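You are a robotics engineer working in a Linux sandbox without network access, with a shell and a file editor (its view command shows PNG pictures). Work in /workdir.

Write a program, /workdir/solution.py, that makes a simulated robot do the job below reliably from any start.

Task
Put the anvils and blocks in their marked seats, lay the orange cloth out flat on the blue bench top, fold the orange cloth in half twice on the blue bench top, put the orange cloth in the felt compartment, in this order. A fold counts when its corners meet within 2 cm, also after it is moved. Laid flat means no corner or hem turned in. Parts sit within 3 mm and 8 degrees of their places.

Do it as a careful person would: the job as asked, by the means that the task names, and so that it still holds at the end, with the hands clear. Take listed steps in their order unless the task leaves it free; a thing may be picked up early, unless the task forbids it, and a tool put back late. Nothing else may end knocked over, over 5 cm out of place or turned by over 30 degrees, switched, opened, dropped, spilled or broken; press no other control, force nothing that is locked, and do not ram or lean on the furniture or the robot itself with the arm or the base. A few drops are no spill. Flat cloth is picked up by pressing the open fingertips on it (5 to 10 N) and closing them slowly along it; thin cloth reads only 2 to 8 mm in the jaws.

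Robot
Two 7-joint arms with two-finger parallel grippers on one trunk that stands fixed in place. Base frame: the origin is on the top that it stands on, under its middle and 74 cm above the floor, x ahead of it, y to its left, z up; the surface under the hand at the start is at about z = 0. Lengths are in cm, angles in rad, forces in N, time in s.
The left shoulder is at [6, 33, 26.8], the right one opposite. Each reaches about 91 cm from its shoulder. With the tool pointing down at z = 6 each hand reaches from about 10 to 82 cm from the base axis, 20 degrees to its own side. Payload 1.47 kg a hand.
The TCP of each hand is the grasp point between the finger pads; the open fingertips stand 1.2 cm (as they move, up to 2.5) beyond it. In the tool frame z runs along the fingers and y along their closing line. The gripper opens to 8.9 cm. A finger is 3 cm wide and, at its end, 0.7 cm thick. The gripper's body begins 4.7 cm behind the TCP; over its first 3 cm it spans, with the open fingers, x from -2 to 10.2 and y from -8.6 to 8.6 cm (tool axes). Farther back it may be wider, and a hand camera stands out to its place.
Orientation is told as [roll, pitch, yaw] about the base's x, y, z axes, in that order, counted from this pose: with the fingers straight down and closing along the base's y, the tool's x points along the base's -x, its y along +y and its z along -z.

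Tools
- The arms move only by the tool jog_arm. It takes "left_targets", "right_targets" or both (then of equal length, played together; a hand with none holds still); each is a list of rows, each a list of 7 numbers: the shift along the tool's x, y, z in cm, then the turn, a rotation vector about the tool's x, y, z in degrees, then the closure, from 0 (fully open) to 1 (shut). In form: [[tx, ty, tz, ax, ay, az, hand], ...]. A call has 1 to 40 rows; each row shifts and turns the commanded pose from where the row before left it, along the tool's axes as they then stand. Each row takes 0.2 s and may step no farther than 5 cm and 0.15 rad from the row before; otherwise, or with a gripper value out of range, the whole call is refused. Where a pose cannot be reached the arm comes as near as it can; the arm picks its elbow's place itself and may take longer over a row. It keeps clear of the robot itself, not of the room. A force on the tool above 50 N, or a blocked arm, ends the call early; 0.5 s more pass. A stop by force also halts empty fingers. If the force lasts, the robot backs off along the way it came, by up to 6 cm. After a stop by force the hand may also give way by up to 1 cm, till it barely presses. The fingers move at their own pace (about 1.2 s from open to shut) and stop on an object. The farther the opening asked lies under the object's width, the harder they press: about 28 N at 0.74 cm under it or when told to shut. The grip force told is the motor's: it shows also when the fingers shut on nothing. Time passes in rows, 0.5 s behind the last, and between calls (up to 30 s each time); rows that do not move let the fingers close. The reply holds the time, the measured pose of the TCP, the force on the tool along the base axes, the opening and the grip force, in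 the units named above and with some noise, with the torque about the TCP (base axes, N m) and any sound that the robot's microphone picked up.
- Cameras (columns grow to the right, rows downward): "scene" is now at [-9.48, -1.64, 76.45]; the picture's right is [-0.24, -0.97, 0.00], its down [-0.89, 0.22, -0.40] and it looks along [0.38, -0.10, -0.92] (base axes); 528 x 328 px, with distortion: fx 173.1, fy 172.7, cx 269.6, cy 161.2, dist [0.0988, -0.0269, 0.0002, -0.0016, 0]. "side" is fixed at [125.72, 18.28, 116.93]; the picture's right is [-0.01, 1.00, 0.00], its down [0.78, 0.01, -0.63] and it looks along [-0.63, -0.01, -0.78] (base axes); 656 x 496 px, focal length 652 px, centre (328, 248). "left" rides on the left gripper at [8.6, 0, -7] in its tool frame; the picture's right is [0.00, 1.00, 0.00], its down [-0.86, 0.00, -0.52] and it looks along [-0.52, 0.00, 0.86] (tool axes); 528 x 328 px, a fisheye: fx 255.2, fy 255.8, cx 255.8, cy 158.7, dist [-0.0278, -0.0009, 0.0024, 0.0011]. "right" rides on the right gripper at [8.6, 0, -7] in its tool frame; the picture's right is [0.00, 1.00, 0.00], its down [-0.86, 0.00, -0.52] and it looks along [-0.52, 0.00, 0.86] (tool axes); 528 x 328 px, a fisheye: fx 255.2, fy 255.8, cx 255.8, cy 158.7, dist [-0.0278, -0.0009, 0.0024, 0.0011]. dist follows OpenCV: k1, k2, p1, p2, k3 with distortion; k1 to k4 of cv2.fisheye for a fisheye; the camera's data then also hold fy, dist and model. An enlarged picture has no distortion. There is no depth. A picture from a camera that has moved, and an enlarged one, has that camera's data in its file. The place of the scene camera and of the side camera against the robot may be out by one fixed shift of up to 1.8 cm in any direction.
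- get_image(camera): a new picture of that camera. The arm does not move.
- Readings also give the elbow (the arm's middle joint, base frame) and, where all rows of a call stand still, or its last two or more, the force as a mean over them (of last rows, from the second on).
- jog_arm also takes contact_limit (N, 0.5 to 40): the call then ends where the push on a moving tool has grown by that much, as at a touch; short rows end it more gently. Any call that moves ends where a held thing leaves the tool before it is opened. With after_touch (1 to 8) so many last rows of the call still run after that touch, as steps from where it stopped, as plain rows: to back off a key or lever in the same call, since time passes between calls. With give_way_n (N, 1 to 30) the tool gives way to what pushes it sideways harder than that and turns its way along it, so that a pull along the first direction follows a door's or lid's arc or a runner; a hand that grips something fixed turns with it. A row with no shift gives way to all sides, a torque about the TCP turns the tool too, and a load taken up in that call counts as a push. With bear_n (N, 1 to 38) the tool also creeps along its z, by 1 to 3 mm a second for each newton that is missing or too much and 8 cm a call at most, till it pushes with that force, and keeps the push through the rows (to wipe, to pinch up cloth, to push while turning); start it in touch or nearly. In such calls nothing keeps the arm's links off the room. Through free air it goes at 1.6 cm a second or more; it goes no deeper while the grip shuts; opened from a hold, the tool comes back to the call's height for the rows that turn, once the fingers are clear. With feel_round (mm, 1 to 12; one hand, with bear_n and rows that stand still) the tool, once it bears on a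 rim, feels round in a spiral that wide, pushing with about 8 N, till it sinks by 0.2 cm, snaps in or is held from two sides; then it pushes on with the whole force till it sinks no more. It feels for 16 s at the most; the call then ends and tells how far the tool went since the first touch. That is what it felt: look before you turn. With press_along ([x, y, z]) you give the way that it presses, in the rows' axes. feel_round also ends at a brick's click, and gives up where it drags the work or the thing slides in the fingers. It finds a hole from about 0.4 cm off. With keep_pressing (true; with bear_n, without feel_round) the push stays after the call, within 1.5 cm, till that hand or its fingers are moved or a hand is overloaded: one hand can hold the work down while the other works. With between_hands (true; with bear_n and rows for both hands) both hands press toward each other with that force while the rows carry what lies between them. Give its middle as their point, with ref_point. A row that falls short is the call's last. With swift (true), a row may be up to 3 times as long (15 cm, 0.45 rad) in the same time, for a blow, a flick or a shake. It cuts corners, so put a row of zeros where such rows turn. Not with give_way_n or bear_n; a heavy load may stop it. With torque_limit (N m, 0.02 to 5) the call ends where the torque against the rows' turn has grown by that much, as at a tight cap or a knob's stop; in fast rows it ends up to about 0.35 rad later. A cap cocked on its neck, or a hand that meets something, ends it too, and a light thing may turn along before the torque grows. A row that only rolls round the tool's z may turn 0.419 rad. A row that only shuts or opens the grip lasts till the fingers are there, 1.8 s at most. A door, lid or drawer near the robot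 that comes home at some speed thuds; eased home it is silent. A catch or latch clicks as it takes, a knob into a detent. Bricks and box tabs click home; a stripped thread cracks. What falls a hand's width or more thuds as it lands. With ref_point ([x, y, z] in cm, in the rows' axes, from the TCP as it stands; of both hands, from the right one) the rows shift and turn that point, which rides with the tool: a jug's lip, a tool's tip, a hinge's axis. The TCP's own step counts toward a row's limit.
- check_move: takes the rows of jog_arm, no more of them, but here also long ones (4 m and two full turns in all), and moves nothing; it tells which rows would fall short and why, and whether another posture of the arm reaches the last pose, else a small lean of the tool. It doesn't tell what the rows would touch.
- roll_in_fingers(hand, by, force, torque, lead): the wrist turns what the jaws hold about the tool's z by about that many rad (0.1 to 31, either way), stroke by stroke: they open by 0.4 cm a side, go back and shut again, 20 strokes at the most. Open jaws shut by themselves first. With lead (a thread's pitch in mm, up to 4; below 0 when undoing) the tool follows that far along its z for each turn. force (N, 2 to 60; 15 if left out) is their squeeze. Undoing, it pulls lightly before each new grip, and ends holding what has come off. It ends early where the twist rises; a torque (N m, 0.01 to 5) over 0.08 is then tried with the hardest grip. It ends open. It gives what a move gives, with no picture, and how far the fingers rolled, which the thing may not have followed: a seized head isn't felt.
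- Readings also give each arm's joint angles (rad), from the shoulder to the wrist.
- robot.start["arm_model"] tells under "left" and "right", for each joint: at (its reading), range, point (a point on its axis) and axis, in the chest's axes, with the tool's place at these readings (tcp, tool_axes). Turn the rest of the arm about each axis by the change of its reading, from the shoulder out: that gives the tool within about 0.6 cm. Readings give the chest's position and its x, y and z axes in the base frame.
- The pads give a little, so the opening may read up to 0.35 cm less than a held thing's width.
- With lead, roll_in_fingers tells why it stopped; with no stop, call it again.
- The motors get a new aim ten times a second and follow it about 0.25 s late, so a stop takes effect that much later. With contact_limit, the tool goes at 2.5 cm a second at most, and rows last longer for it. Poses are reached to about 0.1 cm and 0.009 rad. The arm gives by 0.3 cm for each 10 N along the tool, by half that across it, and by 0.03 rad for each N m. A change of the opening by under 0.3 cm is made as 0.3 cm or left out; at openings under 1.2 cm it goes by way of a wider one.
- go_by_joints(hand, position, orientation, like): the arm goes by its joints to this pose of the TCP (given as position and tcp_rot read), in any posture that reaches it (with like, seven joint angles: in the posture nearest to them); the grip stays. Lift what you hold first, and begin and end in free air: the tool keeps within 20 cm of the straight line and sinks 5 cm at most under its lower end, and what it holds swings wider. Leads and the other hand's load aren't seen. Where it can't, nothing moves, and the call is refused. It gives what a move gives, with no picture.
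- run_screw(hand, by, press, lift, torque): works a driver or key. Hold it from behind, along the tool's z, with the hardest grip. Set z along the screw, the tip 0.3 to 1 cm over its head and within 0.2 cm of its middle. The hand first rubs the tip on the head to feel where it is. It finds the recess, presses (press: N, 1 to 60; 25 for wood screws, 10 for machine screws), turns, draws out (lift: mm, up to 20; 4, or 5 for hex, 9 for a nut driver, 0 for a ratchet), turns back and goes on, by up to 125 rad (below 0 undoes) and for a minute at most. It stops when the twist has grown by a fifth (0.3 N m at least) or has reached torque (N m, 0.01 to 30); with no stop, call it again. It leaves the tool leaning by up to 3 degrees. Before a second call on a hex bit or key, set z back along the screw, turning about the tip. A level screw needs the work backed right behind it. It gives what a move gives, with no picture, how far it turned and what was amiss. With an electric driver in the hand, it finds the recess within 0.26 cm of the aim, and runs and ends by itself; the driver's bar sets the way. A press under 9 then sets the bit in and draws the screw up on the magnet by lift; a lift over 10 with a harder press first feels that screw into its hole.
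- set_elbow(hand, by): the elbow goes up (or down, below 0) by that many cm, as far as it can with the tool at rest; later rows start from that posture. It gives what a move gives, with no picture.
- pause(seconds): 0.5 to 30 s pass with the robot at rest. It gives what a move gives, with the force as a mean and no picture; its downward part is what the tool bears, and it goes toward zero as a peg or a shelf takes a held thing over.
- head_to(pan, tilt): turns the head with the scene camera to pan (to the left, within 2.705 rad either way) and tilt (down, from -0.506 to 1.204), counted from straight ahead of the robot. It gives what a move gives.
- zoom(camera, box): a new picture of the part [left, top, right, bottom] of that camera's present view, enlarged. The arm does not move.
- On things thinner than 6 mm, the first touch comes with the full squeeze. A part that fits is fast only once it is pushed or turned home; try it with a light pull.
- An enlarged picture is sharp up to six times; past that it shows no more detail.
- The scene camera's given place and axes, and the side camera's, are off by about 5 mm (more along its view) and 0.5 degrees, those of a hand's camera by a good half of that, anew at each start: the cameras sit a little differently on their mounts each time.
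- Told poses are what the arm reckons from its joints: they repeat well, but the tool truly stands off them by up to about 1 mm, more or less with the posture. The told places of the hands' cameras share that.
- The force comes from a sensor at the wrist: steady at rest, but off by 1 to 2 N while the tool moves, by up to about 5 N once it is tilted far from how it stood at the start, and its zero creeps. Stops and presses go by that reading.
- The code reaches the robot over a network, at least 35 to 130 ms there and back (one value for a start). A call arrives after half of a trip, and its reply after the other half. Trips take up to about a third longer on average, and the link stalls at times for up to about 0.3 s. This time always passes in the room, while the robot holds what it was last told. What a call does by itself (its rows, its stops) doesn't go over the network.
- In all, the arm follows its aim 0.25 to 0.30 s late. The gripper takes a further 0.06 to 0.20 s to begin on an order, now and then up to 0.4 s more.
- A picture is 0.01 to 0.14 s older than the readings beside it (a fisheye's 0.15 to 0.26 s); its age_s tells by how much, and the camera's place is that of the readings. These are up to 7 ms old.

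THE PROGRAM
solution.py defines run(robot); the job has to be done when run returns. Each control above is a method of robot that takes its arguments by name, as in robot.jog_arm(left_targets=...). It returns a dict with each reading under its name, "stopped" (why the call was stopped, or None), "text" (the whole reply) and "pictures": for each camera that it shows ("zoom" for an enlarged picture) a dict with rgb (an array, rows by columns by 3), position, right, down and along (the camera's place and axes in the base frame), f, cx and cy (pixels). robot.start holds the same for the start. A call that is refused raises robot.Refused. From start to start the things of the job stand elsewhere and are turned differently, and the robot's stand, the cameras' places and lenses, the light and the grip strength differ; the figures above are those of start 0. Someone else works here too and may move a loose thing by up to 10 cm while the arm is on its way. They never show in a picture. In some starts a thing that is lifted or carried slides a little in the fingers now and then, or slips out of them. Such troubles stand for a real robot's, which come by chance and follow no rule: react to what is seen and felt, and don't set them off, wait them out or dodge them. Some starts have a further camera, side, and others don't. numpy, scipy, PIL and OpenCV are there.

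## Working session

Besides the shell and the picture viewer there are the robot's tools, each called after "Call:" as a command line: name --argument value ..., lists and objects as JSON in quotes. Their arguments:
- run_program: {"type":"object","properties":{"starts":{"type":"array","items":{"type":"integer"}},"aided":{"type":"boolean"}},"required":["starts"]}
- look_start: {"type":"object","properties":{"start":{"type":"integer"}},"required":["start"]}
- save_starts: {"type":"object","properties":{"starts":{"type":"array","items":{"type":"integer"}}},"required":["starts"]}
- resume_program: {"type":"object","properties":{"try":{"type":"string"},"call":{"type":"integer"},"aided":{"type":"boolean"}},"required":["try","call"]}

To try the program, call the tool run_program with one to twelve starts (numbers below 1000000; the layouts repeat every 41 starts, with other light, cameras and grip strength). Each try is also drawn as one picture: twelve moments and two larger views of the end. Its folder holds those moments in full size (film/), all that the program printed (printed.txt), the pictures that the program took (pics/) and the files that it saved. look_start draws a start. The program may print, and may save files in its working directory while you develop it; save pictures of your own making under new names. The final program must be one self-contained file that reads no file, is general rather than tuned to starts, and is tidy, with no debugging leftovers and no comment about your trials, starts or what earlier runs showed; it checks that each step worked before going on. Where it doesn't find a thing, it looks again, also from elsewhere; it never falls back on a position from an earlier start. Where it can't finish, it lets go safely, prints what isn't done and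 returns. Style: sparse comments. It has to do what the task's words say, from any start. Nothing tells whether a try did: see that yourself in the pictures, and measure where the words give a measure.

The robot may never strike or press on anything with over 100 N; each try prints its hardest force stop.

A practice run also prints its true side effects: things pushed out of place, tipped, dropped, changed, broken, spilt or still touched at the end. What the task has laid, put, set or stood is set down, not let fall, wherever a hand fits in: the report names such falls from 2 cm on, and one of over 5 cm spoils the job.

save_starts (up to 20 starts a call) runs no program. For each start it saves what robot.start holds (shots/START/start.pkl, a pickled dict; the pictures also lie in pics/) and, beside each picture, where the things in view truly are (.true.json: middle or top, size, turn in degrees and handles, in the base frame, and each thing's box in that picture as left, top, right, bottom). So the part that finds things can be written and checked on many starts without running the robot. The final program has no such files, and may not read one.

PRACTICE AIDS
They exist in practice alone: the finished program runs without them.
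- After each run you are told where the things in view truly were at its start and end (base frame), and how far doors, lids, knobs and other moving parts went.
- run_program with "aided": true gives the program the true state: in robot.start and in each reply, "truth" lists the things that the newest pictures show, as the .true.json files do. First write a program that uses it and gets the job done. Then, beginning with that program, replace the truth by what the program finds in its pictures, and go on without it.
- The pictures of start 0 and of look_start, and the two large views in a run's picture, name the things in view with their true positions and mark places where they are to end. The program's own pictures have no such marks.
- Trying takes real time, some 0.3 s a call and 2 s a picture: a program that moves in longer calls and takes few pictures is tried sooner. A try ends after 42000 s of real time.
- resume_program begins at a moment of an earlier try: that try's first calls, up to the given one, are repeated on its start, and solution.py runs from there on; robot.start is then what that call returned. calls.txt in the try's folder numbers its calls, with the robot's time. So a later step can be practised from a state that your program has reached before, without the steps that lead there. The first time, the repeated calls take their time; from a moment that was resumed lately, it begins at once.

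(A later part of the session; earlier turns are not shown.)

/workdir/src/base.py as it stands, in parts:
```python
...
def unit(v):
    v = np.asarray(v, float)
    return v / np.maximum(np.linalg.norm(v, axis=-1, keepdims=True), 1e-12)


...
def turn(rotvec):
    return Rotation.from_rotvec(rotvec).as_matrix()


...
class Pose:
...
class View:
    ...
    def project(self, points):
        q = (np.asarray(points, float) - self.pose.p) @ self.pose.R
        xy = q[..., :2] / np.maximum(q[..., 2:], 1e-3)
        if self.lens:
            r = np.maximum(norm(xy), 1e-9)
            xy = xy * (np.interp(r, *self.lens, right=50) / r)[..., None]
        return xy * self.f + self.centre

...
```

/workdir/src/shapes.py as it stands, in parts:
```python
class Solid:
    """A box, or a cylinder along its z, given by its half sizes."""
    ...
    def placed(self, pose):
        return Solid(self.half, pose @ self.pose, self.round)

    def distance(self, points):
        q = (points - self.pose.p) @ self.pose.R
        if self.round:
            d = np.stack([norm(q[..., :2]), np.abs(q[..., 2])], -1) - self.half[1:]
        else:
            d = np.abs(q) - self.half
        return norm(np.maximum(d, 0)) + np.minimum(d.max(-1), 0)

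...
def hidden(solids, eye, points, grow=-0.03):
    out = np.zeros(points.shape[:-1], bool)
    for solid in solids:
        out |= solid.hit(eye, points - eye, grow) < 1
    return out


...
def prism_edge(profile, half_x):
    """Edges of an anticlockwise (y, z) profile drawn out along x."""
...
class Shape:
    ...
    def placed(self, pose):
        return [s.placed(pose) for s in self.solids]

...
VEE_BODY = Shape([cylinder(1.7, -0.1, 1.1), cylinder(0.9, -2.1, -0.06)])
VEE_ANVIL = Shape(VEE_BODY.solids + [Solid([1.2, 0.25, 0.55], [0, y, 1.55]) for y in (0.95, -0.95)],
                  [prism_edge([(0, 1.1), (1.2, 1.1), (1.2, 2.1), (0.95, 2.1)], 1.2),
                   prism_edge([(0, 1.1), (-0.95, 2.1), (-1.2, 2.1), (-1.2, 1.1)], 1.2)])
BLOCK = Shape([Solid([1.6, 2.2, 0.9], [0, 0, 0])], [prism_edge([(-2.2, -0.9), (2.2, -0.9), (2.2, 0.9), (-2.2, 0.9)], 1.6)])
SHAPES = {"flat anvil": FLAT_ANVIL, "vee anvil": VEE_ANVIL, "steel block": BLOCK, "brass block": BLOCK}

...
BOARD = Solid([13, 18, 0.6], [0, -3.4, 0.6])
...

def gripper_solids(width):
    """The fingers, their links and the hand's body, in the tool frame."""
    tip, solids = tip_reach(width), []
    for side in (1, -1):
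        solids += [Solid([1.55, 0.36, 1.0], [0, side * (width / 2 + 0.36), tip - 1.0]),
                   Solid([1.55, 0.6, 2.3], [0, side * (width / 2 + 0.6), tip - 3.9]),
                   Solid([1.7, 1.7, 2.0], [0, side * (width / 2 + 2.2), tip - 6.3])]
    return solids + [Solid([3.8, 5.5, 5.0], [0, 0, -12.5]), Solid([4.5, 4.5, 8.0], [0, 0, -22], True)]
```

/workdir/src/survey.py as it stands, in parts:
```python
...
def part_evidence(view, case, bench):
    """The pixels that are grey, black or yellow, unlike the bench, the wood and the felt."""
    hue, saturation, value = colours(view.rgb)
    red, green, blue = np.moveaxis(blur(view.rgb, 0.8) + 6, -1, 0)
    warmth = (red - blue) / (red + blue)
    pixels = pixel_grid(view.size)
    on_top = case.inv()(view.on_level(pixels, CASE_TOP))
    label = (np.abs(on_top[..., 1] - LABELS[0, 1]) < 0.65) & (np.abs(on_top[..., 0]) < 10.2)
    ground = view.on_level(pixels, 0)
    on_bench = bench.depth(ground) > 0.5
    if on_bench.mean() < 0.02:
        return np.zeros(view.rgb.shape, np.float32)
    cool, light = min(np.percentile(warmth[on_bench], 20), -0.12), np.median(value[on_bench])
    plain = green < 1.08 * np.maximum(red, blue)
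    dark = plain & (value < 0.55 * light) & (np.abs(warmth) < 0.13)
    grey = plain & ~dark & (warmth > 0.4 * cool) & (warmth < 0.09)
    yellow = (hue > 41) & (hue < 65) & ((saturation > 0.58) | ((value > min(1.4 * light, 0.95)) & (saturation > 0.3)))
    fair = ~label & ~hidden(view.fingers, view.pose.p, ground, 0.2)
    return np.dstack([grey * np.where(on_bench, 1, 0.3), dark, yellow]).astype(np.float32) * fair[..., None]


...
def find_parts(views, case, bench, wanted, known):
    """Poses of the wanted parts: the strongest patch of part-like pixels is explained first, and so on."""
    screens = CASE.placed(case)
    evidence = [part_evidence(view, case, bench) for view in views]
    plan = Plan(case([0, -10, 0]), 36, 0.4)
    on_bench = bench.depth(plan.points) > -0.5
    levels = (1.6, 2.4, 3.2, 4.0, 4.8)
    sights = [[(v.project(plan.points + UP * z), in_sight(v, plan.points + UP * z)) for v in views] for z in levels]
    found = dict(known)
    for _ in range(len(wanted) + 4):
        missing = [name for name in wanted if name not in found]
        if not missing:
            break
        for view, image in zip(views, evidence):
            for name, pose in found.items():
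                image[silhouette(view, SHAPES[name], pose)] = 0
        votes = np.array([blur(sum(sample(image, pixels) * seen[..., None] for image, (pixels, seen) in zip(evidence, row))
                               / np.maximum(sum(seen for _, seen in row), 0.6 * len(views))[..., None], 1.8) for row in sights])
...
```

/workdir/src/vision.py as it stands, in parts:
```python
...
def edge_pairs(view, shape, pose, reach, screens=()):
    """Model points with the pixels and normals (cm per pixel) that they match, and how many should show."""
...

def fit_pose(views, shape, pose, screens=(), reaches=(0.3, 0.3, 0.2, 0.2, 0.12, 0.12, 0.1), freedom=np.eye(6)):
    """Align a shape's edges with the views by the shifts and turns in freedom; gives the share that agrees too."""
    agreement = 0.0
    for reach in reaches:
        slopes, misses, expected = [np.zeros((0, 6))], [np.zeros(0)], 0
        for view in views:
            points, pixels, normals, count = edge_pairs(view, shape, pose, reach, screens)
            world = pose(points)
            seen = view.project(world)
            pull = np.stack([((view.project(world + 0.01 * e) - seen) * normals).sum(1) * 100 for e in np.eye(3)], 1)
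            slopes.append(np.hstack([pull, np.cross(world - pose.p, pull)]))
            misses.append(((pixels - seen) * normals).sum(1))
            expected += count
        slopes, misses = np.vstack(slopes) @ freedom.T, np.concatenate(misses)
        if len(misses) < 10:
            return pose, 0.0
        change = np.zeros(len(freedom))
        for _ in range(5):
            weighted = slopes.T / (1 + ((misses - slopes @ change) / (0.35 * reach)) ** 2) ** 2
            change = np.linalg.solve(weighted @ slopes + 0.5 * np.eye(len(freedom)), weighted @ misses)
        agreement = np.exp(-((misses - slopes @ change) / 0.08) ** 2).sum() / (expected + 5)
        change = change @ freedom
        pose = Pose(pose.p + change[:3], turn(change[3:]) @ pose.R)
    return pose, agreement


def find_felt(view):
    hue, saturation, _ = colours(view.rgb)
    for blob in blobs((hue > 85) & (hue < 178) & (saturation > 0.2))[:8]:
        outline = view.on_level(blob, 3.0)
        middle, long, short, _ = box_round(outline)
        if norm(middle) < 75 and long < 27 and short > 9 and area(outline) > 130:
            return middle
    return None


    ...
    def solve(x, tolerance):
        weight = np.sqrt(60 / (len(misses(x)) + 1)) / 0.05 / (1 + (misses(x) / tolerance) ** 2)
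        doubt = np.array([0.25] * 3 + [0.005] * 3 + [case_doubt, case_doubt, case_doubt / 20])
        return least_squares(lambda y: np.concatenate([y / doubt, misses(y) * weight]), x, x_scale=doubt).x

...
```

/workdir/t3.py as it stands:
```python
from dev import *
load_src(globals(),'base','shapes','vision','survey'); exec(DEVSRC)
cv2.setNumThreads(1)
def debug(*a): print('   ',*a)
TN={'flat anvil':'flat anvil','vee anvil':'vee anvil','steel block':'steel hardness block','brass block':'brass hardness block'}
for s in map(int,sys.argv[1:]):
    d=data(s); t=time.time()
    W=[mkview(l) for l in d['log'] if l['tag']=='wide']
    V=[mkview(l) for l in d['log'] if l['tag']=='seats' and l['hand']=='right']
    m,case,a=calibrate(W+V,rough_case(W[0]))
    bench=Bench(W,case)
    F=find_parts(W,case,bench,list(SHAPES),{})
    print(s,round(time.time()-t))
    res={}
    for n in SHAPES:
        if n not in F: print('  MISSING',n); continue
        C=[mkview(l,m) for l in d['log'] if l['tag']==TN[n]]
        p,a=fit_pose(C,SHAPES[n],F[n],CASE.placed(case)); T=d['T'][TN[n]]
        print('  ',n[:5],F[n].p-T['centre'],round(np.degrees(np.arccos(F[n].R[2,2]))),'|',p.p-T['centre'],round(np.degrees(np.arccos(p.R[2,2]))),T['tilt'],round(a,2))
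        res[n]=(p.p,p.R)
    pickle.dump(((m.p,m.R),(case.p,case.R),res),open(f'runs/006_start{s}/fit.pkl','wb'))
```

View /workdir/pics/m.png

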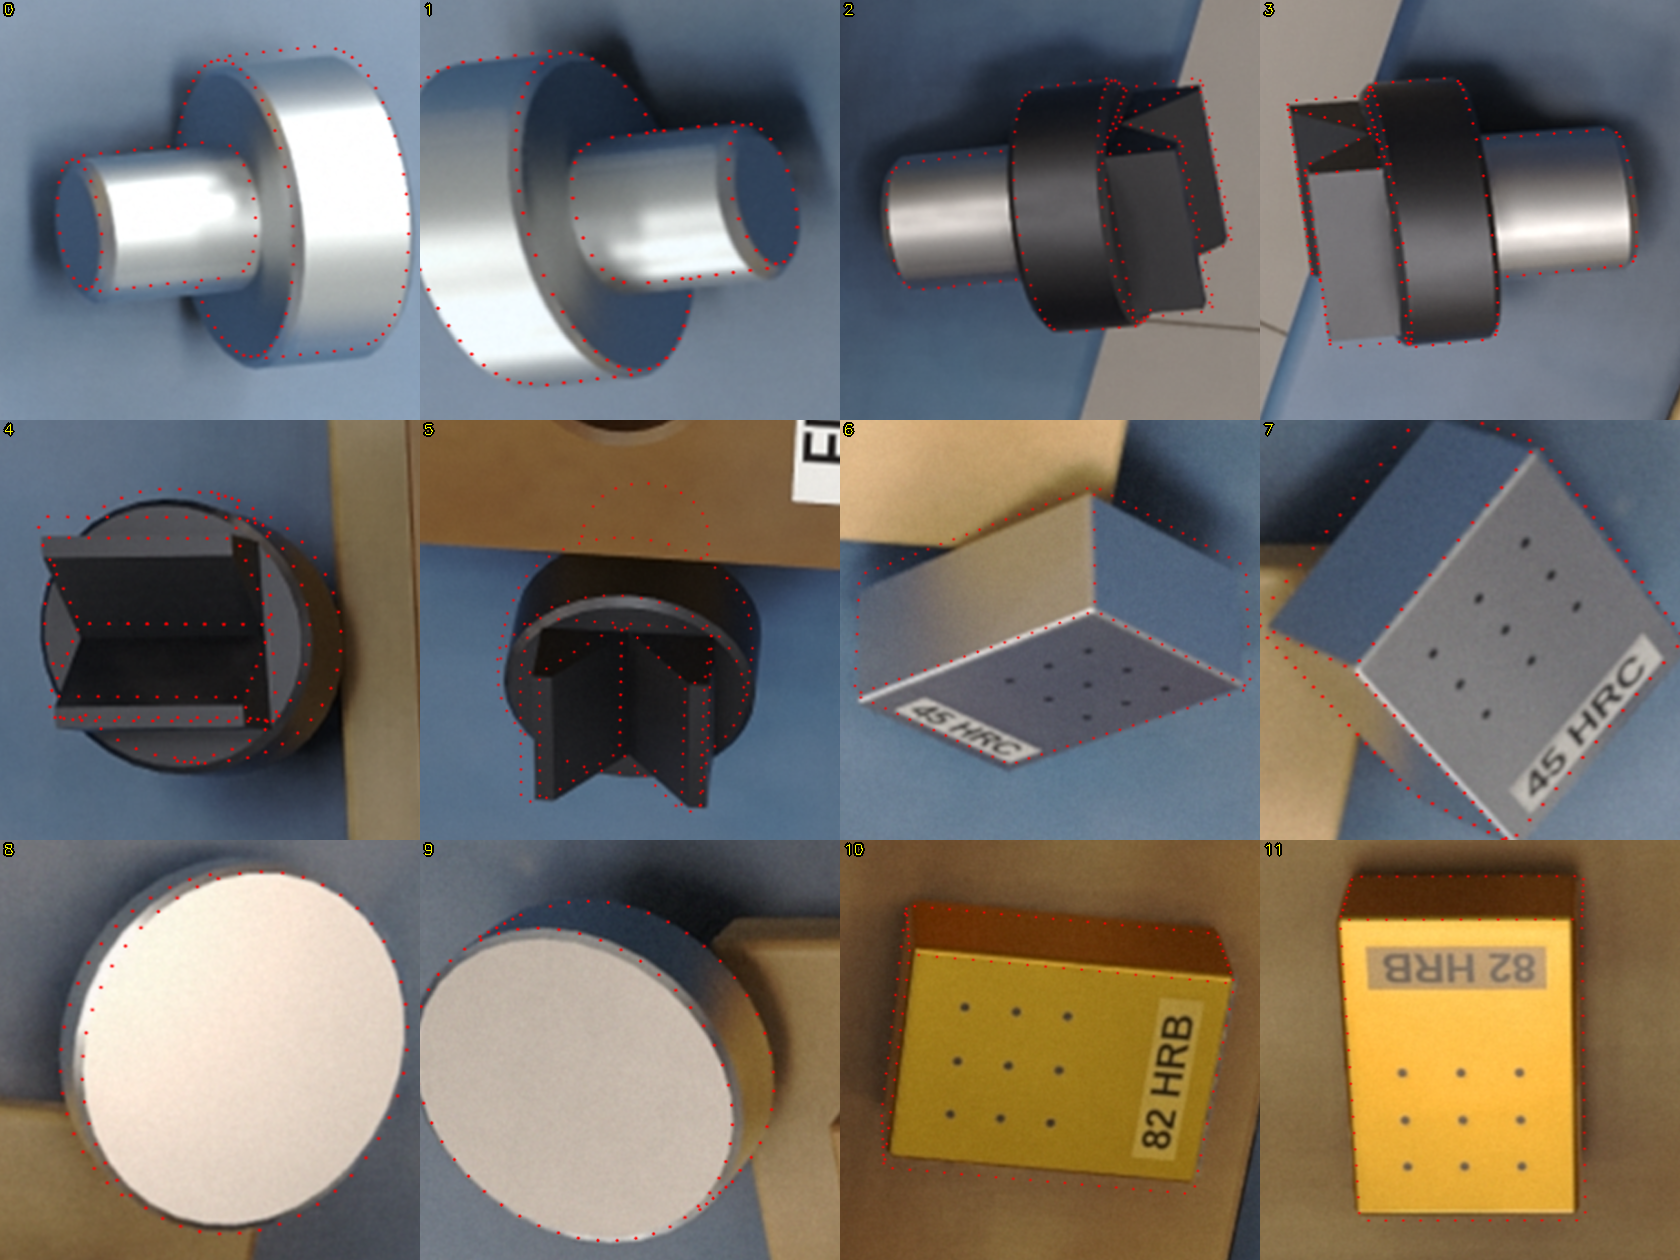

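```bash
cd /workdir
python3 - <<'E'
s=open('src/shapes.py').read()
s=s.replace('''[Solid([1.2, 0.25, 0.55], [0, y, 1.55]) for y in (0.95, -0.95)],
                  [prism_edge([(0, 1.1), (1.2, 1.1), (1.2, 2.1), (0.95, 2.1)], 1.2),
                   prism_edge([(0, 1.1), (-0.95, 2.1), (-1.2, 2.1), (-1.2, 1.1)], 1.2)])''','''[Solid([1.15, 0.22, 0.55], [0, y, 1.55]) for y in (0.93, -0.93)],
                  [prism_edge([(0, 1.1), (1.15, 1.1), (1.15, 2.1), (0.9, 2.1)], 1.15),
                   prism_edge([(0, 1.1), (-0.9, 2.1), (-1.15, 2.1), (-1.15, 1.1)], 1.15)])''')
s=s.replace('''BLOCK = Shape([Solid([1.6, 2.2, 0.9], [0, 0, 0])], [prism_edge([(-2.2, -0.9), (2.2, -0.9), (2.2, 0.9), (-2.2, 0.9)], 1.6)])''','''BLOCK = Shape([Solid([1.6, 2.2, 0.9], [0, 0, 0])],
              [prism_edge([(-2.17, -0.87), (2.17, -0.87), (2.17, 0.88), (-2.17, 0.88)], 1.57)])''')
s=s.replace('''

def gripper_solids''','''
ROBOT_FEET = [Solid([radius, radius, 13], [x, y, 13], True) for x, y, radius in ((0, 0, 7.5), (6, 33, 7), (6, -33, 7))]


def gripper_solids''')
open('src/shapes.py','w').write(s)

s=open('src/vision.py').read()
a=s.index('def fit_pose'); b=s.index('def find_felt')
s=s[:a]+'''def fit_pose(views, shape, pose, screens=(), reaches=(0.3, 0.3, 0.2, 0.2, 0.12, 0.12, 0.1), freedom=np.eye(6), slack=None):
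    """Align a shape's edges with the views by the shifts and turns in freedom; also gives the share that agrees.

    Each view may be off sideways by about its slack in cm."""
    slack = [0.07 * (len(views) > 1)] * len(views) if slack is None else slack
    agreement, total = 0.0, np.zeros(len(freedom))
    for reach in reaches:
        slopes, misses, expected = [], [], 0
        for i, view in enumerate(views):
            points, pixels, normals, count = edge_pairs(view, shape, pose, reach, screens)
            world = pose(points)
            seen = view.project(world)
            pull = np.stack([((view.project(world + 0.01 * e) - seen) * normals).sum(1) * 100 for e in np.eye(3)], 1)
            sideways = np.kron(np.eye(len(views))[i], unit(normals)) * slack[i]
            slopes.append(np.hstack([np.hstack([pull, np.cross(world - pose.p, pull)]) @ freedom.T, sideways]))
            misses.append(((pixels - seen) * normals).sum(1))
            expected += count
        if sum(map(len, misses)) < 10:
            return pose, 0.0
        slopes, misses = np.vstack(slopes), np.concatenate(misses)
        change = np.zeros(slopes.shape[1])
        drawback = 0.04 * np.pad(total, (0, 2 * len(views)))
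        for _ in range(6):
            weighted = slopes.T / (1 + ((misses - slopes @ change) / (0.5 * reach)) ** 2) ** 2
            change = np.linalg.solve(weighted @ slopes + 0.04 * np.eye(len(change)), weighted @ misses - drawback)
        agreement = np.exp(-((misses - slopes @ change) / 0.08) ** 2).sum() / (expected + 5)
        total += change[:len(freedom)]
        change = change[:len(freedom)] @ freedom
        pose = Pose(pose.p + change[:3], turn(change[3:]) @ pose.R)
    return pose, agreement


'''+s[b:]
open('src/vision.py','w').write(s)

s=open('src/survey.py').read()
s=s.replace('''    yellow = (hue > 41) & (hue < 65) & ((saturation > 0.58) | ((value > min(1.4 * light, 0.95)) & (saturation > 0.3)))
    fair = ~label & ~hidden(view.fingers, view.pose.p, ground, 0.2)
''','''    gold = np.minimum(red, green) - blue
    wood = (BOARD.placed(case).distance(ground) < 0.1) & (hue > 25) & (hue < 65)
    yellow = (hue > 34) & (hue < 70) & (gold > (1.4 * np.percentile(gold[wood], 80) if wood.sum() > 3000 else 60))
    fair = ~label & ~hidden([*view.fingers, *ROBOT_FEET], view.pose.p, ground[::2, ::2], 0.2).repeat(2, 0).repeat(2, 1)
''')
s=s.replace("for _ in range(len(wanted) + 4):","for _ in range(len(wanted) + 5):")
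open('src/survey.py','w').write(s)
E
sed -i 's/F=find_parts(W,case/F=find_parts(W+V,case/' t3.py
export OMP_NUM_THREADS=1 OPENBLAS_NUM_THREADS=1; python3 t3.py 0 2 1 7 9 11 > a.txt 2>&1 & python3 t3.py 4 3 12 13 15 22 > b.txt 2>&1; wait; cat a.txt b.txt | sed 's/candidate.*{/{/; s/\[[^|]*|//' | tr -s ' ' | tr '\n' ';' | sed 's/; {/\n{/g; s/}\n/} /g' | tr '\n' ' '
```

```text
 {'bra': 0.85} {'fla': 0.43, 'ste': 0.85} {'vee': 0.8} {'fla': 0.5};0 10; flat [ 0.07 0.01 -0.24] 88 90 0.75; vee a [0.01 0.01 0.03] 1 0 0.83; steel [-0. 0.03 -0.08] 1 0 0.84; brass [ 0.02 -0.05 -0.06] 1 0 0.91 {'fla': 0.39, 'ste': 0.76} {'bra': 0.78} {'vee': 0.8} {'fla': 0.6};2 11; flat [-0.16 0.07 -0.34] 179 180 0.74; vee a [-0.08 -0.07 -0. ] 0 0 0.85; steel [-0.07 -0.1 -0.12] 0 0 0.88; brass [-0.13 0.01 -0.22] 21 21 0.92 {'bra': 0.81} {'fla': 0.59, 'ste': 0.28, 'vee': 0.2} {'ste': 0.83} {'vee': 0.76};1 12; flat [ 0.08 0.05 -0.13] 4 0 0.79; vee a [0.08 0.02 0.02] 1 0 0.85; steel [ 0.11 0.03 -0.07] 1 0 0.86; brass [ 0.09 0.04 -0.05] 1 0 0.89 {'fla': 0.63} {'bra': 0.85} {'ste': 0.83} {'vee': 0.75};7 9; flat [ 0.1 -0.07 -0.19] 2 0 0.84; vee a [-0.02 -0.01 0.02] 17 18 0.82; steel [ 0. 0.07 -0.06] 1 0 0.85; brass [ 0.02 -0.06 -0.1 ] 1 0 0.88 {'fla': 0.72} {'bra': 0.79} {'ste': 0.73} {'vee': 0.6};9 9; flat [-0.02 0. -0.12] 3 0 0.84; vee a [ 0.03 -0.06 -0.07] 69 69 0.77; steel [-0.07 0.02 -0.18] 0 0 0.86; brass [-0.07 0.04 -0.16] 1 0 0.92 {'fla': 0.83} {'bra': 0.86} {'ste': 0.59, 'vee': 0.35} {'vee': 0.62};11 11; flat [ 0.01 -0. -0.02] 3 0 0.86; vee a [ 0.12 -0.07 0.07] 0 0 0.84; steel [ 0.13 -0.01 -0.09] 31 30 0.88; brass [0.06 0.01 0.01] 0 0 0.88 {'fla': 0.71} {'bra': 0.84} {'ste': 0.78} {'vee': 0.52};4 9; flat [ 0.03 -0.07 -0.04] 4 5 0.86; vee a [ 0.01 -0. -0.01] 70 69 0.83; steel [-0.03 0.12 -0.07] 2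 0 0.86; brass [-0.01 0.03 -0.05] 2 0 0.87 {'fla': 0.82} {'bra': 0.63} {'vee': 0.78} {'ste': 0.64};3 11; flat [-0.03 0.03 -0.15] 3 0 0.87; vee a [-0. 0.04 -0.03] 6 6 0.87; steel [ 0.03 0.11 -0.12] 23 21 0.83; brass [-0.05 0.06 -0.16] 23 24 0.9 {'fla': 0.72} {'bra': 0.8} {'ste': 0.69} {'vee': 0.82};12 9; flat [ 0.03 -0.12 -0.15] 1 0 0.86; vee a [ 0.07 -0.1 0. ] 1 0 0.85; steel [ 0.12 -0.18 -0.08] 23 24 0.84; brass [ 0.05 -0.06 -0.08] 1 0 0.87 {'fla': 0.58, 'ste': 0.29, 'vee': 0.16} {'bra': 0.86} {'vee': 0.8} {'ste': 0.72};13 12; flat [ 0.04 -0.05 -0.09] 3 0 0.85; vee a [ 0.12 -0.06 0.07] 1 0 0.86; steel [ 0.05 -0.06 0.01] 18 17 0.83; brass [ 0.05 -0.01 -0.05] 1 0 0.88 {'bra': 0.84} {'fla': 0.39, 'ste': 0.78} {'vee': 0.78} {'fla': 0.57};15 10; flat [-0.07 0.01 -0.26] 68 67 0.76; vee a [-0.11 -0.06 0.03] 1 0 0.83; steel [-0.09 -0.03 -0.05] 1 0 0.86; brass [-0.14 -0.02 -0.07] 1 0 0.9 {'fla': 0.42, 'ste': 0.83} {'bra': 0.85} {'vee': 0.82} {'fla': 0.57};22 10; flat [ 0.01 -0.04 -0.01] 63 62 0.78; vee a [ 0.06 -0.04 0.02] 1 0 0.86; steel [ 0.14 0.02 -0.01] 1 0 0.85; brass [ 0.07 -0.02 -0.06] 1 0 0.87;
```

```bash
cd /workdir; ls; ls src; wc -l src/*.py
```

```text
a.txt
b.txt
cal.pkl
dev.py
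mont.py
pics
runs
shots
solution.py
src
start0
t1.py
t2.py
t3.py
t4.py
tab.py
truths.py
base.py
exp1.py
exp2.py
shapes.py
survey.py
vision.py
  244 src/base.py
   44 src/exp1.py
   21 src/exp2.py
  150 src/shapes.py
  204 src/survey.py
  178 src/vision.py
  841 total
```

```bash
cd /workdir; cat src/base.py
```

```text
import cv2
import numpy as np
from scipy import ndimage
from scipy.optimize import least_squares
from scipy.spatial.transform import Rotation

HANDS = ("left", "right")
UP = np.array([0.0, 0.0, 1.0])
TOOL_DOWN = np.diag([-1.0, 1.0, -1.0])
CAMERA_AT = np.array([8.6, 0.0, -7.0])
CAMERA_TILT = np.radians(31.1)
FULL_OPEN = 8.9


class Trouble(Exception):
    """A step did not work out."""


def unit(v):
    v = np.asarray(v, float)
    return v / np.maximum(np.linalg.norm(v, axis=-1, keepdims=True), 1e-12)


def norm(v):
    return np.linalg.norm(v, axis=-1)


def turn(rotvec):
    return Rotation.from_rotvec(rotvec).as_matrix()


def rotvec(R):
    return Rotation.from_matrix(R).as_rotvec()


def heading(v):
    return np.arctan2(v[1], v[0])


def level(angle):
    return np.array([np.cos(angle), np.sin(angle), 0.0])


def wrap(angle):
    return (angle + np.pi) % (2 * np.pi) - np.pi


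def at_height(p, z):
    return np.array([p[0], p[1], z], float)


class Pose:
    def __init__(self, p=(0, 0, 0), R=np.eye(3)):
        self.p, self.R = np.array(p, float), np.array(R, float)

    def __call__(self, points):
        return np.asarray(points, float) @ self.R.T + self.p

    def __matmul__(self, other):
        return Pose(self(other.p), self.R @ other.R)

    def inv(self):
        return Pose(-self.R.T @ self.p, self.R.T)

    def shifted(self, by):
        return Pose(self.p + by, self.R)


def tip_reach(width):
    """How far the fingertips stand beyond the TCP; they swing on 5.5 cm links."""
    return np.sqrt(5.5 ** 2 - (3.55 - (FULL_OPEN - width) / 2) ** 2) - 3.0


def tool_axes(yaw, lean=(0, 0, 0)):
    """Tool turned by yaw, with its fingers leaning from straight down toward the level vector lean (rad)."""
    return turn(np.cross(lean, UP)) @ turn(UP * yaw) @ TOOL_DOWN


def yaw_and_lean(R):
    lean = unit(at_height(R[:, 2], 0)) * np.arccos(np.clip(-R[2, 2], -1, 1))
    return heading(-(turn(np.cross(lean, UP)).T @ R)[:, 0]), lean


class View:
    """A picture with its camera."""

    def __init__(self, picture, mount=Pose(), fingers=()):
        self.rgb, self.fingers, self.tone = picture["rgb"], fingers, None
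        axes = np.array([picture["right"], picture["down"], picture["along"]], float).T
        self.told = Pose(picture["position"], Rotation.from_matrix(axes).as_matrix())
        self.pose = self.told @ mount
        self.f = np.array([picture["f"], picture.get("fy", picture["f"])], float)
        self.centre = np.array([picture["cx"], picture["cy"]], float)
        self.size = np.array(self.rgb.shape[1::-1])
        self.lens = None
        if picture.get("model"):
            k = picture["dist"]
            if picture["model"] == "fisheye":
                a = np.linspace(0, 1.5, 400)
                self.lens = np.tan(a), a * (1 + k[0] * a ** 2 + k[1] * a ** 4 + k[2] * a ** 6 + k[3] * a ** 8)
            else:
                r = np.linspace(0, 1.9, 400)
                self.lens = r, np.maximum.accumulate(r * (1 + k[0] * r ** 2 + k[1] * r ** 4 + k[4] * r ** 6))

    def project(self, points):
        q = (np.asarray(points, float) - self.pose.p) @ self.pose.R
        xy = q[..., :2] / np.maximum(q[..., 2:], 1e-3)
        if self.lens:
            r = np.maximum(norm(xy), 1e-9)
            xy = xy * (np.interp(r, *self.lens, right=50) / r)[..., None]
        return xy * self.f + self.centre

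    def rays(self, pixels):
        xy = (np.asarray(pixels, float) - self.centre) / self.f
        if self.lens:
            r = np.maximum(norm(xy), 1e-9)
            xy = xy * (np.interp(r, *self.lens[::-1]) / r)[..., None]
        return unit(np.concatenate([xy, np.ones_like(xy[..., :1])], -1) @ self.pose.R.T)

    def on_level(self, pixels, z):
        d = self.rays(pixels)
        return self.pose.p + d * (z - self.pose.p[2]) / np.minimum(d[..., 2:], -1e-3)

    def inside(self, pixels, margin=0):
        return np.all((pixels >= margin) & (pixels <= self.size - 1 - margin), -1)


class Rig:
    """The two arms and their cameras, moved by poses in the base frame."""

    def __init__(self, robot):
        self.robot = robot
        self.state = dict(robot.start)
        self.opening = {h: self.width(h) if self.state[h + "_finger_force"] < 5 else 0.0 for h in HANDS}
        self.mount = {h: Pose() for h in (*HANDS, "scene", "side")}
        self.shoulder = {"left": np.array([6, 33, 26.8]), "right": np.array([6, -33, 26.8])}
        self.lens = {}

    def note(self, reply):
        self.state.update(reply)
        return reply

    def pose(self, hand):
        R = Rotation.from_euler("xyz", self.state[hand + "_tcp_rot"]).as_matrix() @ TOOL_DOWN
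        return Pose(self.state[hand + "_position"], R)

    def width(self, hand):
        return self.state[hand + "_width"]

    def force(self, hand):
        return np.array(self.state[hand + "_ft_force"], float)

    def fingers(self):
        return [solid.placed(self.pose(h)) for h in HANDS for solid in gripper_solids(self.width(h))]

    def wrist_turn(self, hand, pose):
        """The tool's yaw counted from the middle of the last joint's range."""
        return wrap(yaw_and_lean(pose.R)[0] - heading(pose([0, 0, -25]) - self.shoulder[hand]) - np.pi)

    def path(self, hand, goals, step, swing, counts=None):
        """Poses from the present one through the goals, never turning the wrist through its stop."""
        start = self.pose(hand)
        joint = self.state[hand + "_joint angles"][6] * (1 if hand == "left" else -1)
        twist = joint + wrap(self.wrist_turn(hand, start) - joint)
        legs = []
        for i, goal in enumerate(goals):
            (yaw0, lean0), (yaw1, lean1) = yaw_and_lean(start.R), yaw_and_lean(goal.R)
            spin = wrap(yaw1 - yaw0)
            change = self.wrist_turn(hand, goal) - twist
            if abs(spin) > 0.3 or norm(goal.p - start.p) > 15:
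                spin = change + wrap(spin - change)
            twist += spin + wrap(change - spin)
            n = counts[i] if counts else int(max(1, np.ceil(norm(goal.p - start.p) / step),
                                                 np.ceil(np.hypot(spin, 1.3 * norm(lean1 - lean0)) / swing)))
            legs.append([Pose(start.p + (goal.p - start.p) * s, tool_axes(yaw0 + spin * s, lean0 + (lean1 - lean0) * s))
                         for s in np.arange(1, n + 1) / n])
            start = goal
        return legs

    def rows(self, start, poses, openings):
        out = []
        for pose, opening in zip(poses, openings):
            step = start.inv() @ pose
            closure = float(np.clip(1 - opening / FULL_OPEN, 0, 1))
            out.append([*step.p.tolist(), *np.degrees(rotvec(step.R)).tolist(), closure])
            start = pose
        return out

    def move(self, goals, opening=None, step=4.0, swing=0.125, rest=0, **options):
        """Take each hand in goals through its poses, together; the openings change evenly on the way."""
        goals = {h: [g] if isinstance(g, Pose) else list(g) for h, g in goals.items()}
        counts = np.max([[len(leg) for leg in self.path(h, g, step, swing)] for h, g in goals.items()], 0).tolist()
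        rows = {}
        for h, g in goals.items():
            poses = sum(self.path(h, g, step, swing, counts), [])
            end = self.opening[h] if opening is None else opening[h] if isinstance(opening, dict) else opening
            openings = np.linspace(self.opening[h], end, len(poses) + 1)[1:].tolist()
            rows[h] = self.rows(self.pose(h), poses + poses[-1:] * rest, openings + [end] * rest)
            self.opening[h] = end
        for i in range(0, sum(counts) + rest, 40):
            reply = self.note(self.robot.jog_arm(**{h + "_targets": r[i:i + 40] for h, r in rows.items()}, **options))
            if reply["stopped"]:
                break
        return reply

    def grip(self, hands, opening, rows=1, rest=0, **options):
        hands = [hands] if isinstance(hands, str) else hands
        targets = {}
        for h in hands:
            openings = np.linspace(self.opening[h], opening, rows + 1)[1:].tolist() + [opening] * rest
            targets[h + "_targets"] = self.rows(Pose(), [Pose()] * len(openings), openings)
            self.opening[h] = opening
        return self.note(self.robot.jog_arm(**targets, **options))

    def picture(self, camera):
        picture = self.note(self.robot.get_image(camera=camera))["pictures"][camera]
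        view = View(picture, self.mount[camera], self.fingers())
        if camera in HANDS:
            self.lens[camera] = View(picture)
            self.lens[camera].pose = self.pose(camera).inv() @ view.told
        return view

    def close_up(self, hand, point, radius):
        """An enlarged picture of a ball round the point."""
        if hand not in self.lens:
            self.picture(hand)
        lens = self.lens[hand]
        q = self.pose(hand).inv()(point)
        half = min(lens.f[0] * np.arctan(radius / norm(q - lens.pose.p)), lens.size[1] / 2 - 1)
        middle = np.clip(lens.project(q), half, lens.size - 1 - half)
        box = np.round([*(middle - half), *(middle + half)]).astype(int).tolist()
        picture = self.note(self.robot.zoom(camera=hand, box=box))["pictures"]["zoom"]
        return View(picture, self.mount[hand], self.fingers())


def camera_pose(target, distance, yaw, slant=0.0):
    """Tool pose whose camera looks at target, heading yaw, slant rad up from straight down."""
    R = tool_axes(yaw, level(yaw) * (slant - CAMERA_TILT))
    sight = level(yaw) * np.sin(slant) - UP * np.cos(slant)
    return Pose(np.asarray(target) - sight * distance - R @ CAMERA_AT, R)


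def tips_at(point, R, width=0.0):
    return Pose(np.asarray(point) - R[:, 2] * tip_reach(width), R)
```

```bash
cd /workdir; cat src/shapes.py
```

```text
class Solid:
    """A box, or a cylinder along its z, given by its half sizes."""

    def __init__(self, half, pose, round_=False):
        self.half, self.round = np.array(half, float), round_
        self.pose = pose if isinstance(pose, Pose) else Pose(pose)

    def placed(self, pose):
        return Solid(self.half, pose @ self.pose, self.round)

    def distance(self, points):
        q = (points - self.pose.p) @ self.pose.R
        if self.round:
            d = np.stack([norm(q[..., :2]), np.abs(q[..., 2])], -1) - self.half[1:]
        else:
            d = np.abs(q) - self.half
        return norm(np.maximum(d, 0)) + np.minimum(d.max(-1), 0)

    def hit(self, origin, rays, grow=0.0):
        """The multiple of each ray at which it enters, or infinity."""
        o, d, half = (origin - self.pose.p) @ self.pose.R, rays @ self.pose.R + 1e-12, self.half + grow
        near, far = (-np.sign(d) * half - o) / d, (np.sign(d) * half - o) / d
        near, far = near.max(-1), far.min(-1)
        if self.round:
            a, b = (d[..., :2] ** 2).sum(-1), d[..., :2] @ o[:2]
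            square = b * b - a * (o[:2] @ o[:2] - half[0] ** 2)
            root = np.sqrt(np.maximum(square, 0))
            near, far = np.maximum(near, (-b - root) / a), np.minimum(far, (-b + root) / a)
        return np.where((near < far) & (far > 0), near, np.inf)


def hidden(solids, eye, points, grow=-0.03):
    out = np.zeros(points.shape[:-1], bool)
    for solid in solids:
        out |= solid.hit(eye, points - eye, grow) < 1
    return out


def line_edge(a, b, face1=UP, face2=UP, spacing=0.25):
    """Edge samples, each with its point, tangent and the normals of the faces that meet there."""
    a, b = np.array(a, float), np.array(b, float)
    n = max(1, round(norm(b - a) / spacing))
    return np.array([[a + (b - a) * (i + 0.5) / n, unit(b - a), unit(face1), unit(face2)] for i in range(n)])


def ring_edge(middle, radius, cap, side=True):
    n = round(2 * np.pi * radius / 0.25)
    spokes = [level(a) for a in np.arange(n) * 2 * np.pi / n]
    return np.array([[middle + r * radius, np.cross(UP, r), UP * cap, r if side else UP * cap] for r in spokes])


def frame_edge(middle, half_x, half_y, spacing=0.25):
    corners = np.array(middle) + np.array([[-1, -1, 0], [1, -1, 0], [1, 1, 0], [-1, 1, 0]]) * [half_x, half_y, 0]
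    return np.vstack([line_edge(corners[i - 1], corners[i], spacing=spacing) for i in range(4)])


def prism_edge(profile, half_x):
    """Edges of an anticlockwise (y, z) profile drawn out along x."""
    points = np.array([[0, y, z] for y, z in profile], float)
    x = np.array([1.0, 0, 0])
    faces = np.cross(np.roll(points, -1, 0) - points, x)
    edges = []
    for i, p in enumerate(points):
        edges.append(line_edge(p - x * half_x, p + x * half_x, faces[i - 1], faces[i]))
        edges += [line_edge(points[i - 1] + s * half_x, p + s * half_x, faces[i - 1], s) for s in (x, -x)]
    return np.vstack(edges)


def cylinder(radius, low, high):
    return Solid([radius, radius, (high - low) / 2], UP * (high + low) / 2, True)


def tilts(spacing, limit=180):
    """Rotations that tip z over by up to limit degrees, evenly spread."""
    out = []
    for tilt in np.radians(np.arange(0, limit + 1, spacing)):
        n = max(1, round(360 * np.sin(tilt) / spacing))
        out += [turn(level(a) * tilt) for a in np.arange(n) * 2 * np.pi / n]
    return out


def spins(count, span=np.pi):
    return [turn(UP * a) for a in np.arange(count) * span / count]


class Shape:
    def __init__(self, solids, edges=()):
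        self.solids = solids
        rims = [ring_edge(s.pose.p + UP * cap * (s.half[2] - 0.04), s.half[0] - 0.04, cap)
                for s in solids if s.round for cap in (1, -1)]
        self.edges = np.vstack([*edges, *rims])
        self.points = self.edges[:, 0]
        self.foot = min(s.pose.p[2] - s.half[2] for s in solids)

    def placed(self, pose):
        return [s.placed(pose) for s in self.solids]

    def outline(self, eye):
        """Points and tangents of the edges that show from eye, all in the shape's own frame."""
        facing = np.einsum("nij,nj->ni", self.edges[:, 2:], unit(eye - self.points)).max(1) > 0.02
        points, tangents = [self.points[facing]], [self.edges[facing, 1]]
        for s in self.solids:
            if s.round and norm(eye[:2]) > 0.25 * norm(eye):
                along = np.outer(np.arange(0.2 - s.half[2], s.half[2] - 0.1, 0.22), UP)
                for sign in (1, -1):
                    flank = level(heading(eye) + sign * np.arccos(min(1, s.half[0] / norm(eye[:2]))))
                    points.append(s.pose.p + flank * s.half[0] + along)
                    tangents.append(np.tile(UP, (len(along), 1)))
        points, tangents = np.vstack(points), np.vstack(tangents)
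        shown = ~hidden(self.solids, eye, points, -0.07)
        return points[shown], tangents[shown]


FLAT_ANVIL = Shape([cylinder(2.0, 0.25, 1.75), cylinder(0.9, -1.75, 0.29)])
VEE_BODY = Shape([cylinder(1.7, -0.1, 1.1), cylinder(0.9, -2.1, -0.06)])
VEE_ANVIL = Shape(VEE_BODY.solids + [Solid([1.15, 0.22, 0.55], [0, y, 1.55]) for y in (0.93, -0.93)],
                  [prism_edge([(0, 1.1), (1.15, 1.1), (1.15, 2.1), (0.9, 2.1)], 1.15),
                   prism_edge([(0, 1.1), (-0.9, 2.1), (-1.15, 2.1), (-1.15, 1.1)], 1.15)])
BLOCK = Shape([Solid([1.6, 2.2, 0.9], [0, 0, 0])],
              [prism_edge([(-2.17, -0.87), (2.17, -0.87), (2.17, 0.88), (-2.17, 0.88)], 1.57)])
SHAPES = {"flat anvil": FLAT_ANVIL, "vee anvil": VEE_ANVIL, "steel block": BLOCK, "brass block": BLOCK}

# The case's frame: origin on the bench under its middle, x along the labels as they read, y toward the felt.
CASE_TOP = 4.2
FELT = np.array([0.0, 2.8, 1.8])
FELT_HALF = np.array([10.2, 10.0])
SEATS = {"flat anvil": [-8.0, -10.4, 3.95], "vee anvil": [-2.6, -10.4, 4.3],
         "steel block": [2.8, -10.15, 4.3], "brass block": [8.0, -10.15, 4.3]}
LABELS = np.array([[seat[0], -13.06, CASE_TOP] for seat in SEATS.values()])
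BOARD = Solid([13, 18, 0.6], [0, -3.4, 0.6])
STANDS = [Solid([1.6, 1.6, 1.1], [x, -18.15, 2.3]) for x in (-3.5, 9.5)]
CASE = Shape([BOARD, *STANDS, Solid([11, 3.2, 1.5], [0, -10.4, 2.7]), Solid([11, 0.4, 1.5], [0, 13.2, 2.7]),
              Solid([*FELT_HALF, 0.3], FELT - UP * 0.3), *[Solid([0.4, 10.4, 1.5], [x, 3.2, 2.7]) for x in (-10.6, 10.6)],
              *[Solid([1.35, 1.35, 0.25], [x, y, 1.45]) for x in (-10.4, 10.4) for y in (-13, 13)]],
             [*[frame_edge(label, 1.81, 0.47) for label in LABELS], frame_edge(UP * CASE_TOP, 10.96, 13.56, 1.0),
              frame_edge([0, 2.85, CASE_TOP], 10.32, 10.08, 0.7), frame_edge([0, -3.4, 1.2], 12.96, 17.97, 1.5)])

ROBOT_FEET = [Solid([radius, radius, 13], [x, y, 13], True) for x, y, radius in ((0, 0, 7.5), (6, 33, 7), (6, -33, 7))]


def gripper_solids(width):
    """The fingers, their links and the hand's body, in the tool frame."""
    tip, solids = tip_reach(width), []
    for side in (1, -1):
        solids += [Solid([1.55, 0.36, 1.0], [0, side * (width / 2 + 0.36), tip - 1.0]),
                   Solid([1.55, 0.6, 2.3], [0, side * (width / 2 + 0.6), tip - 3.9]),
                   Solid([1.7, 1.7, 2.0], [0, side * (width / 2 + 2.2), tip - 6.3])]
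    return solids + [Solid([3.8, 5.5, 5.0], [0, 0, -12.5]), Solid([4.5, 4.5, 8.0], [0, 0, -22], True)]
```

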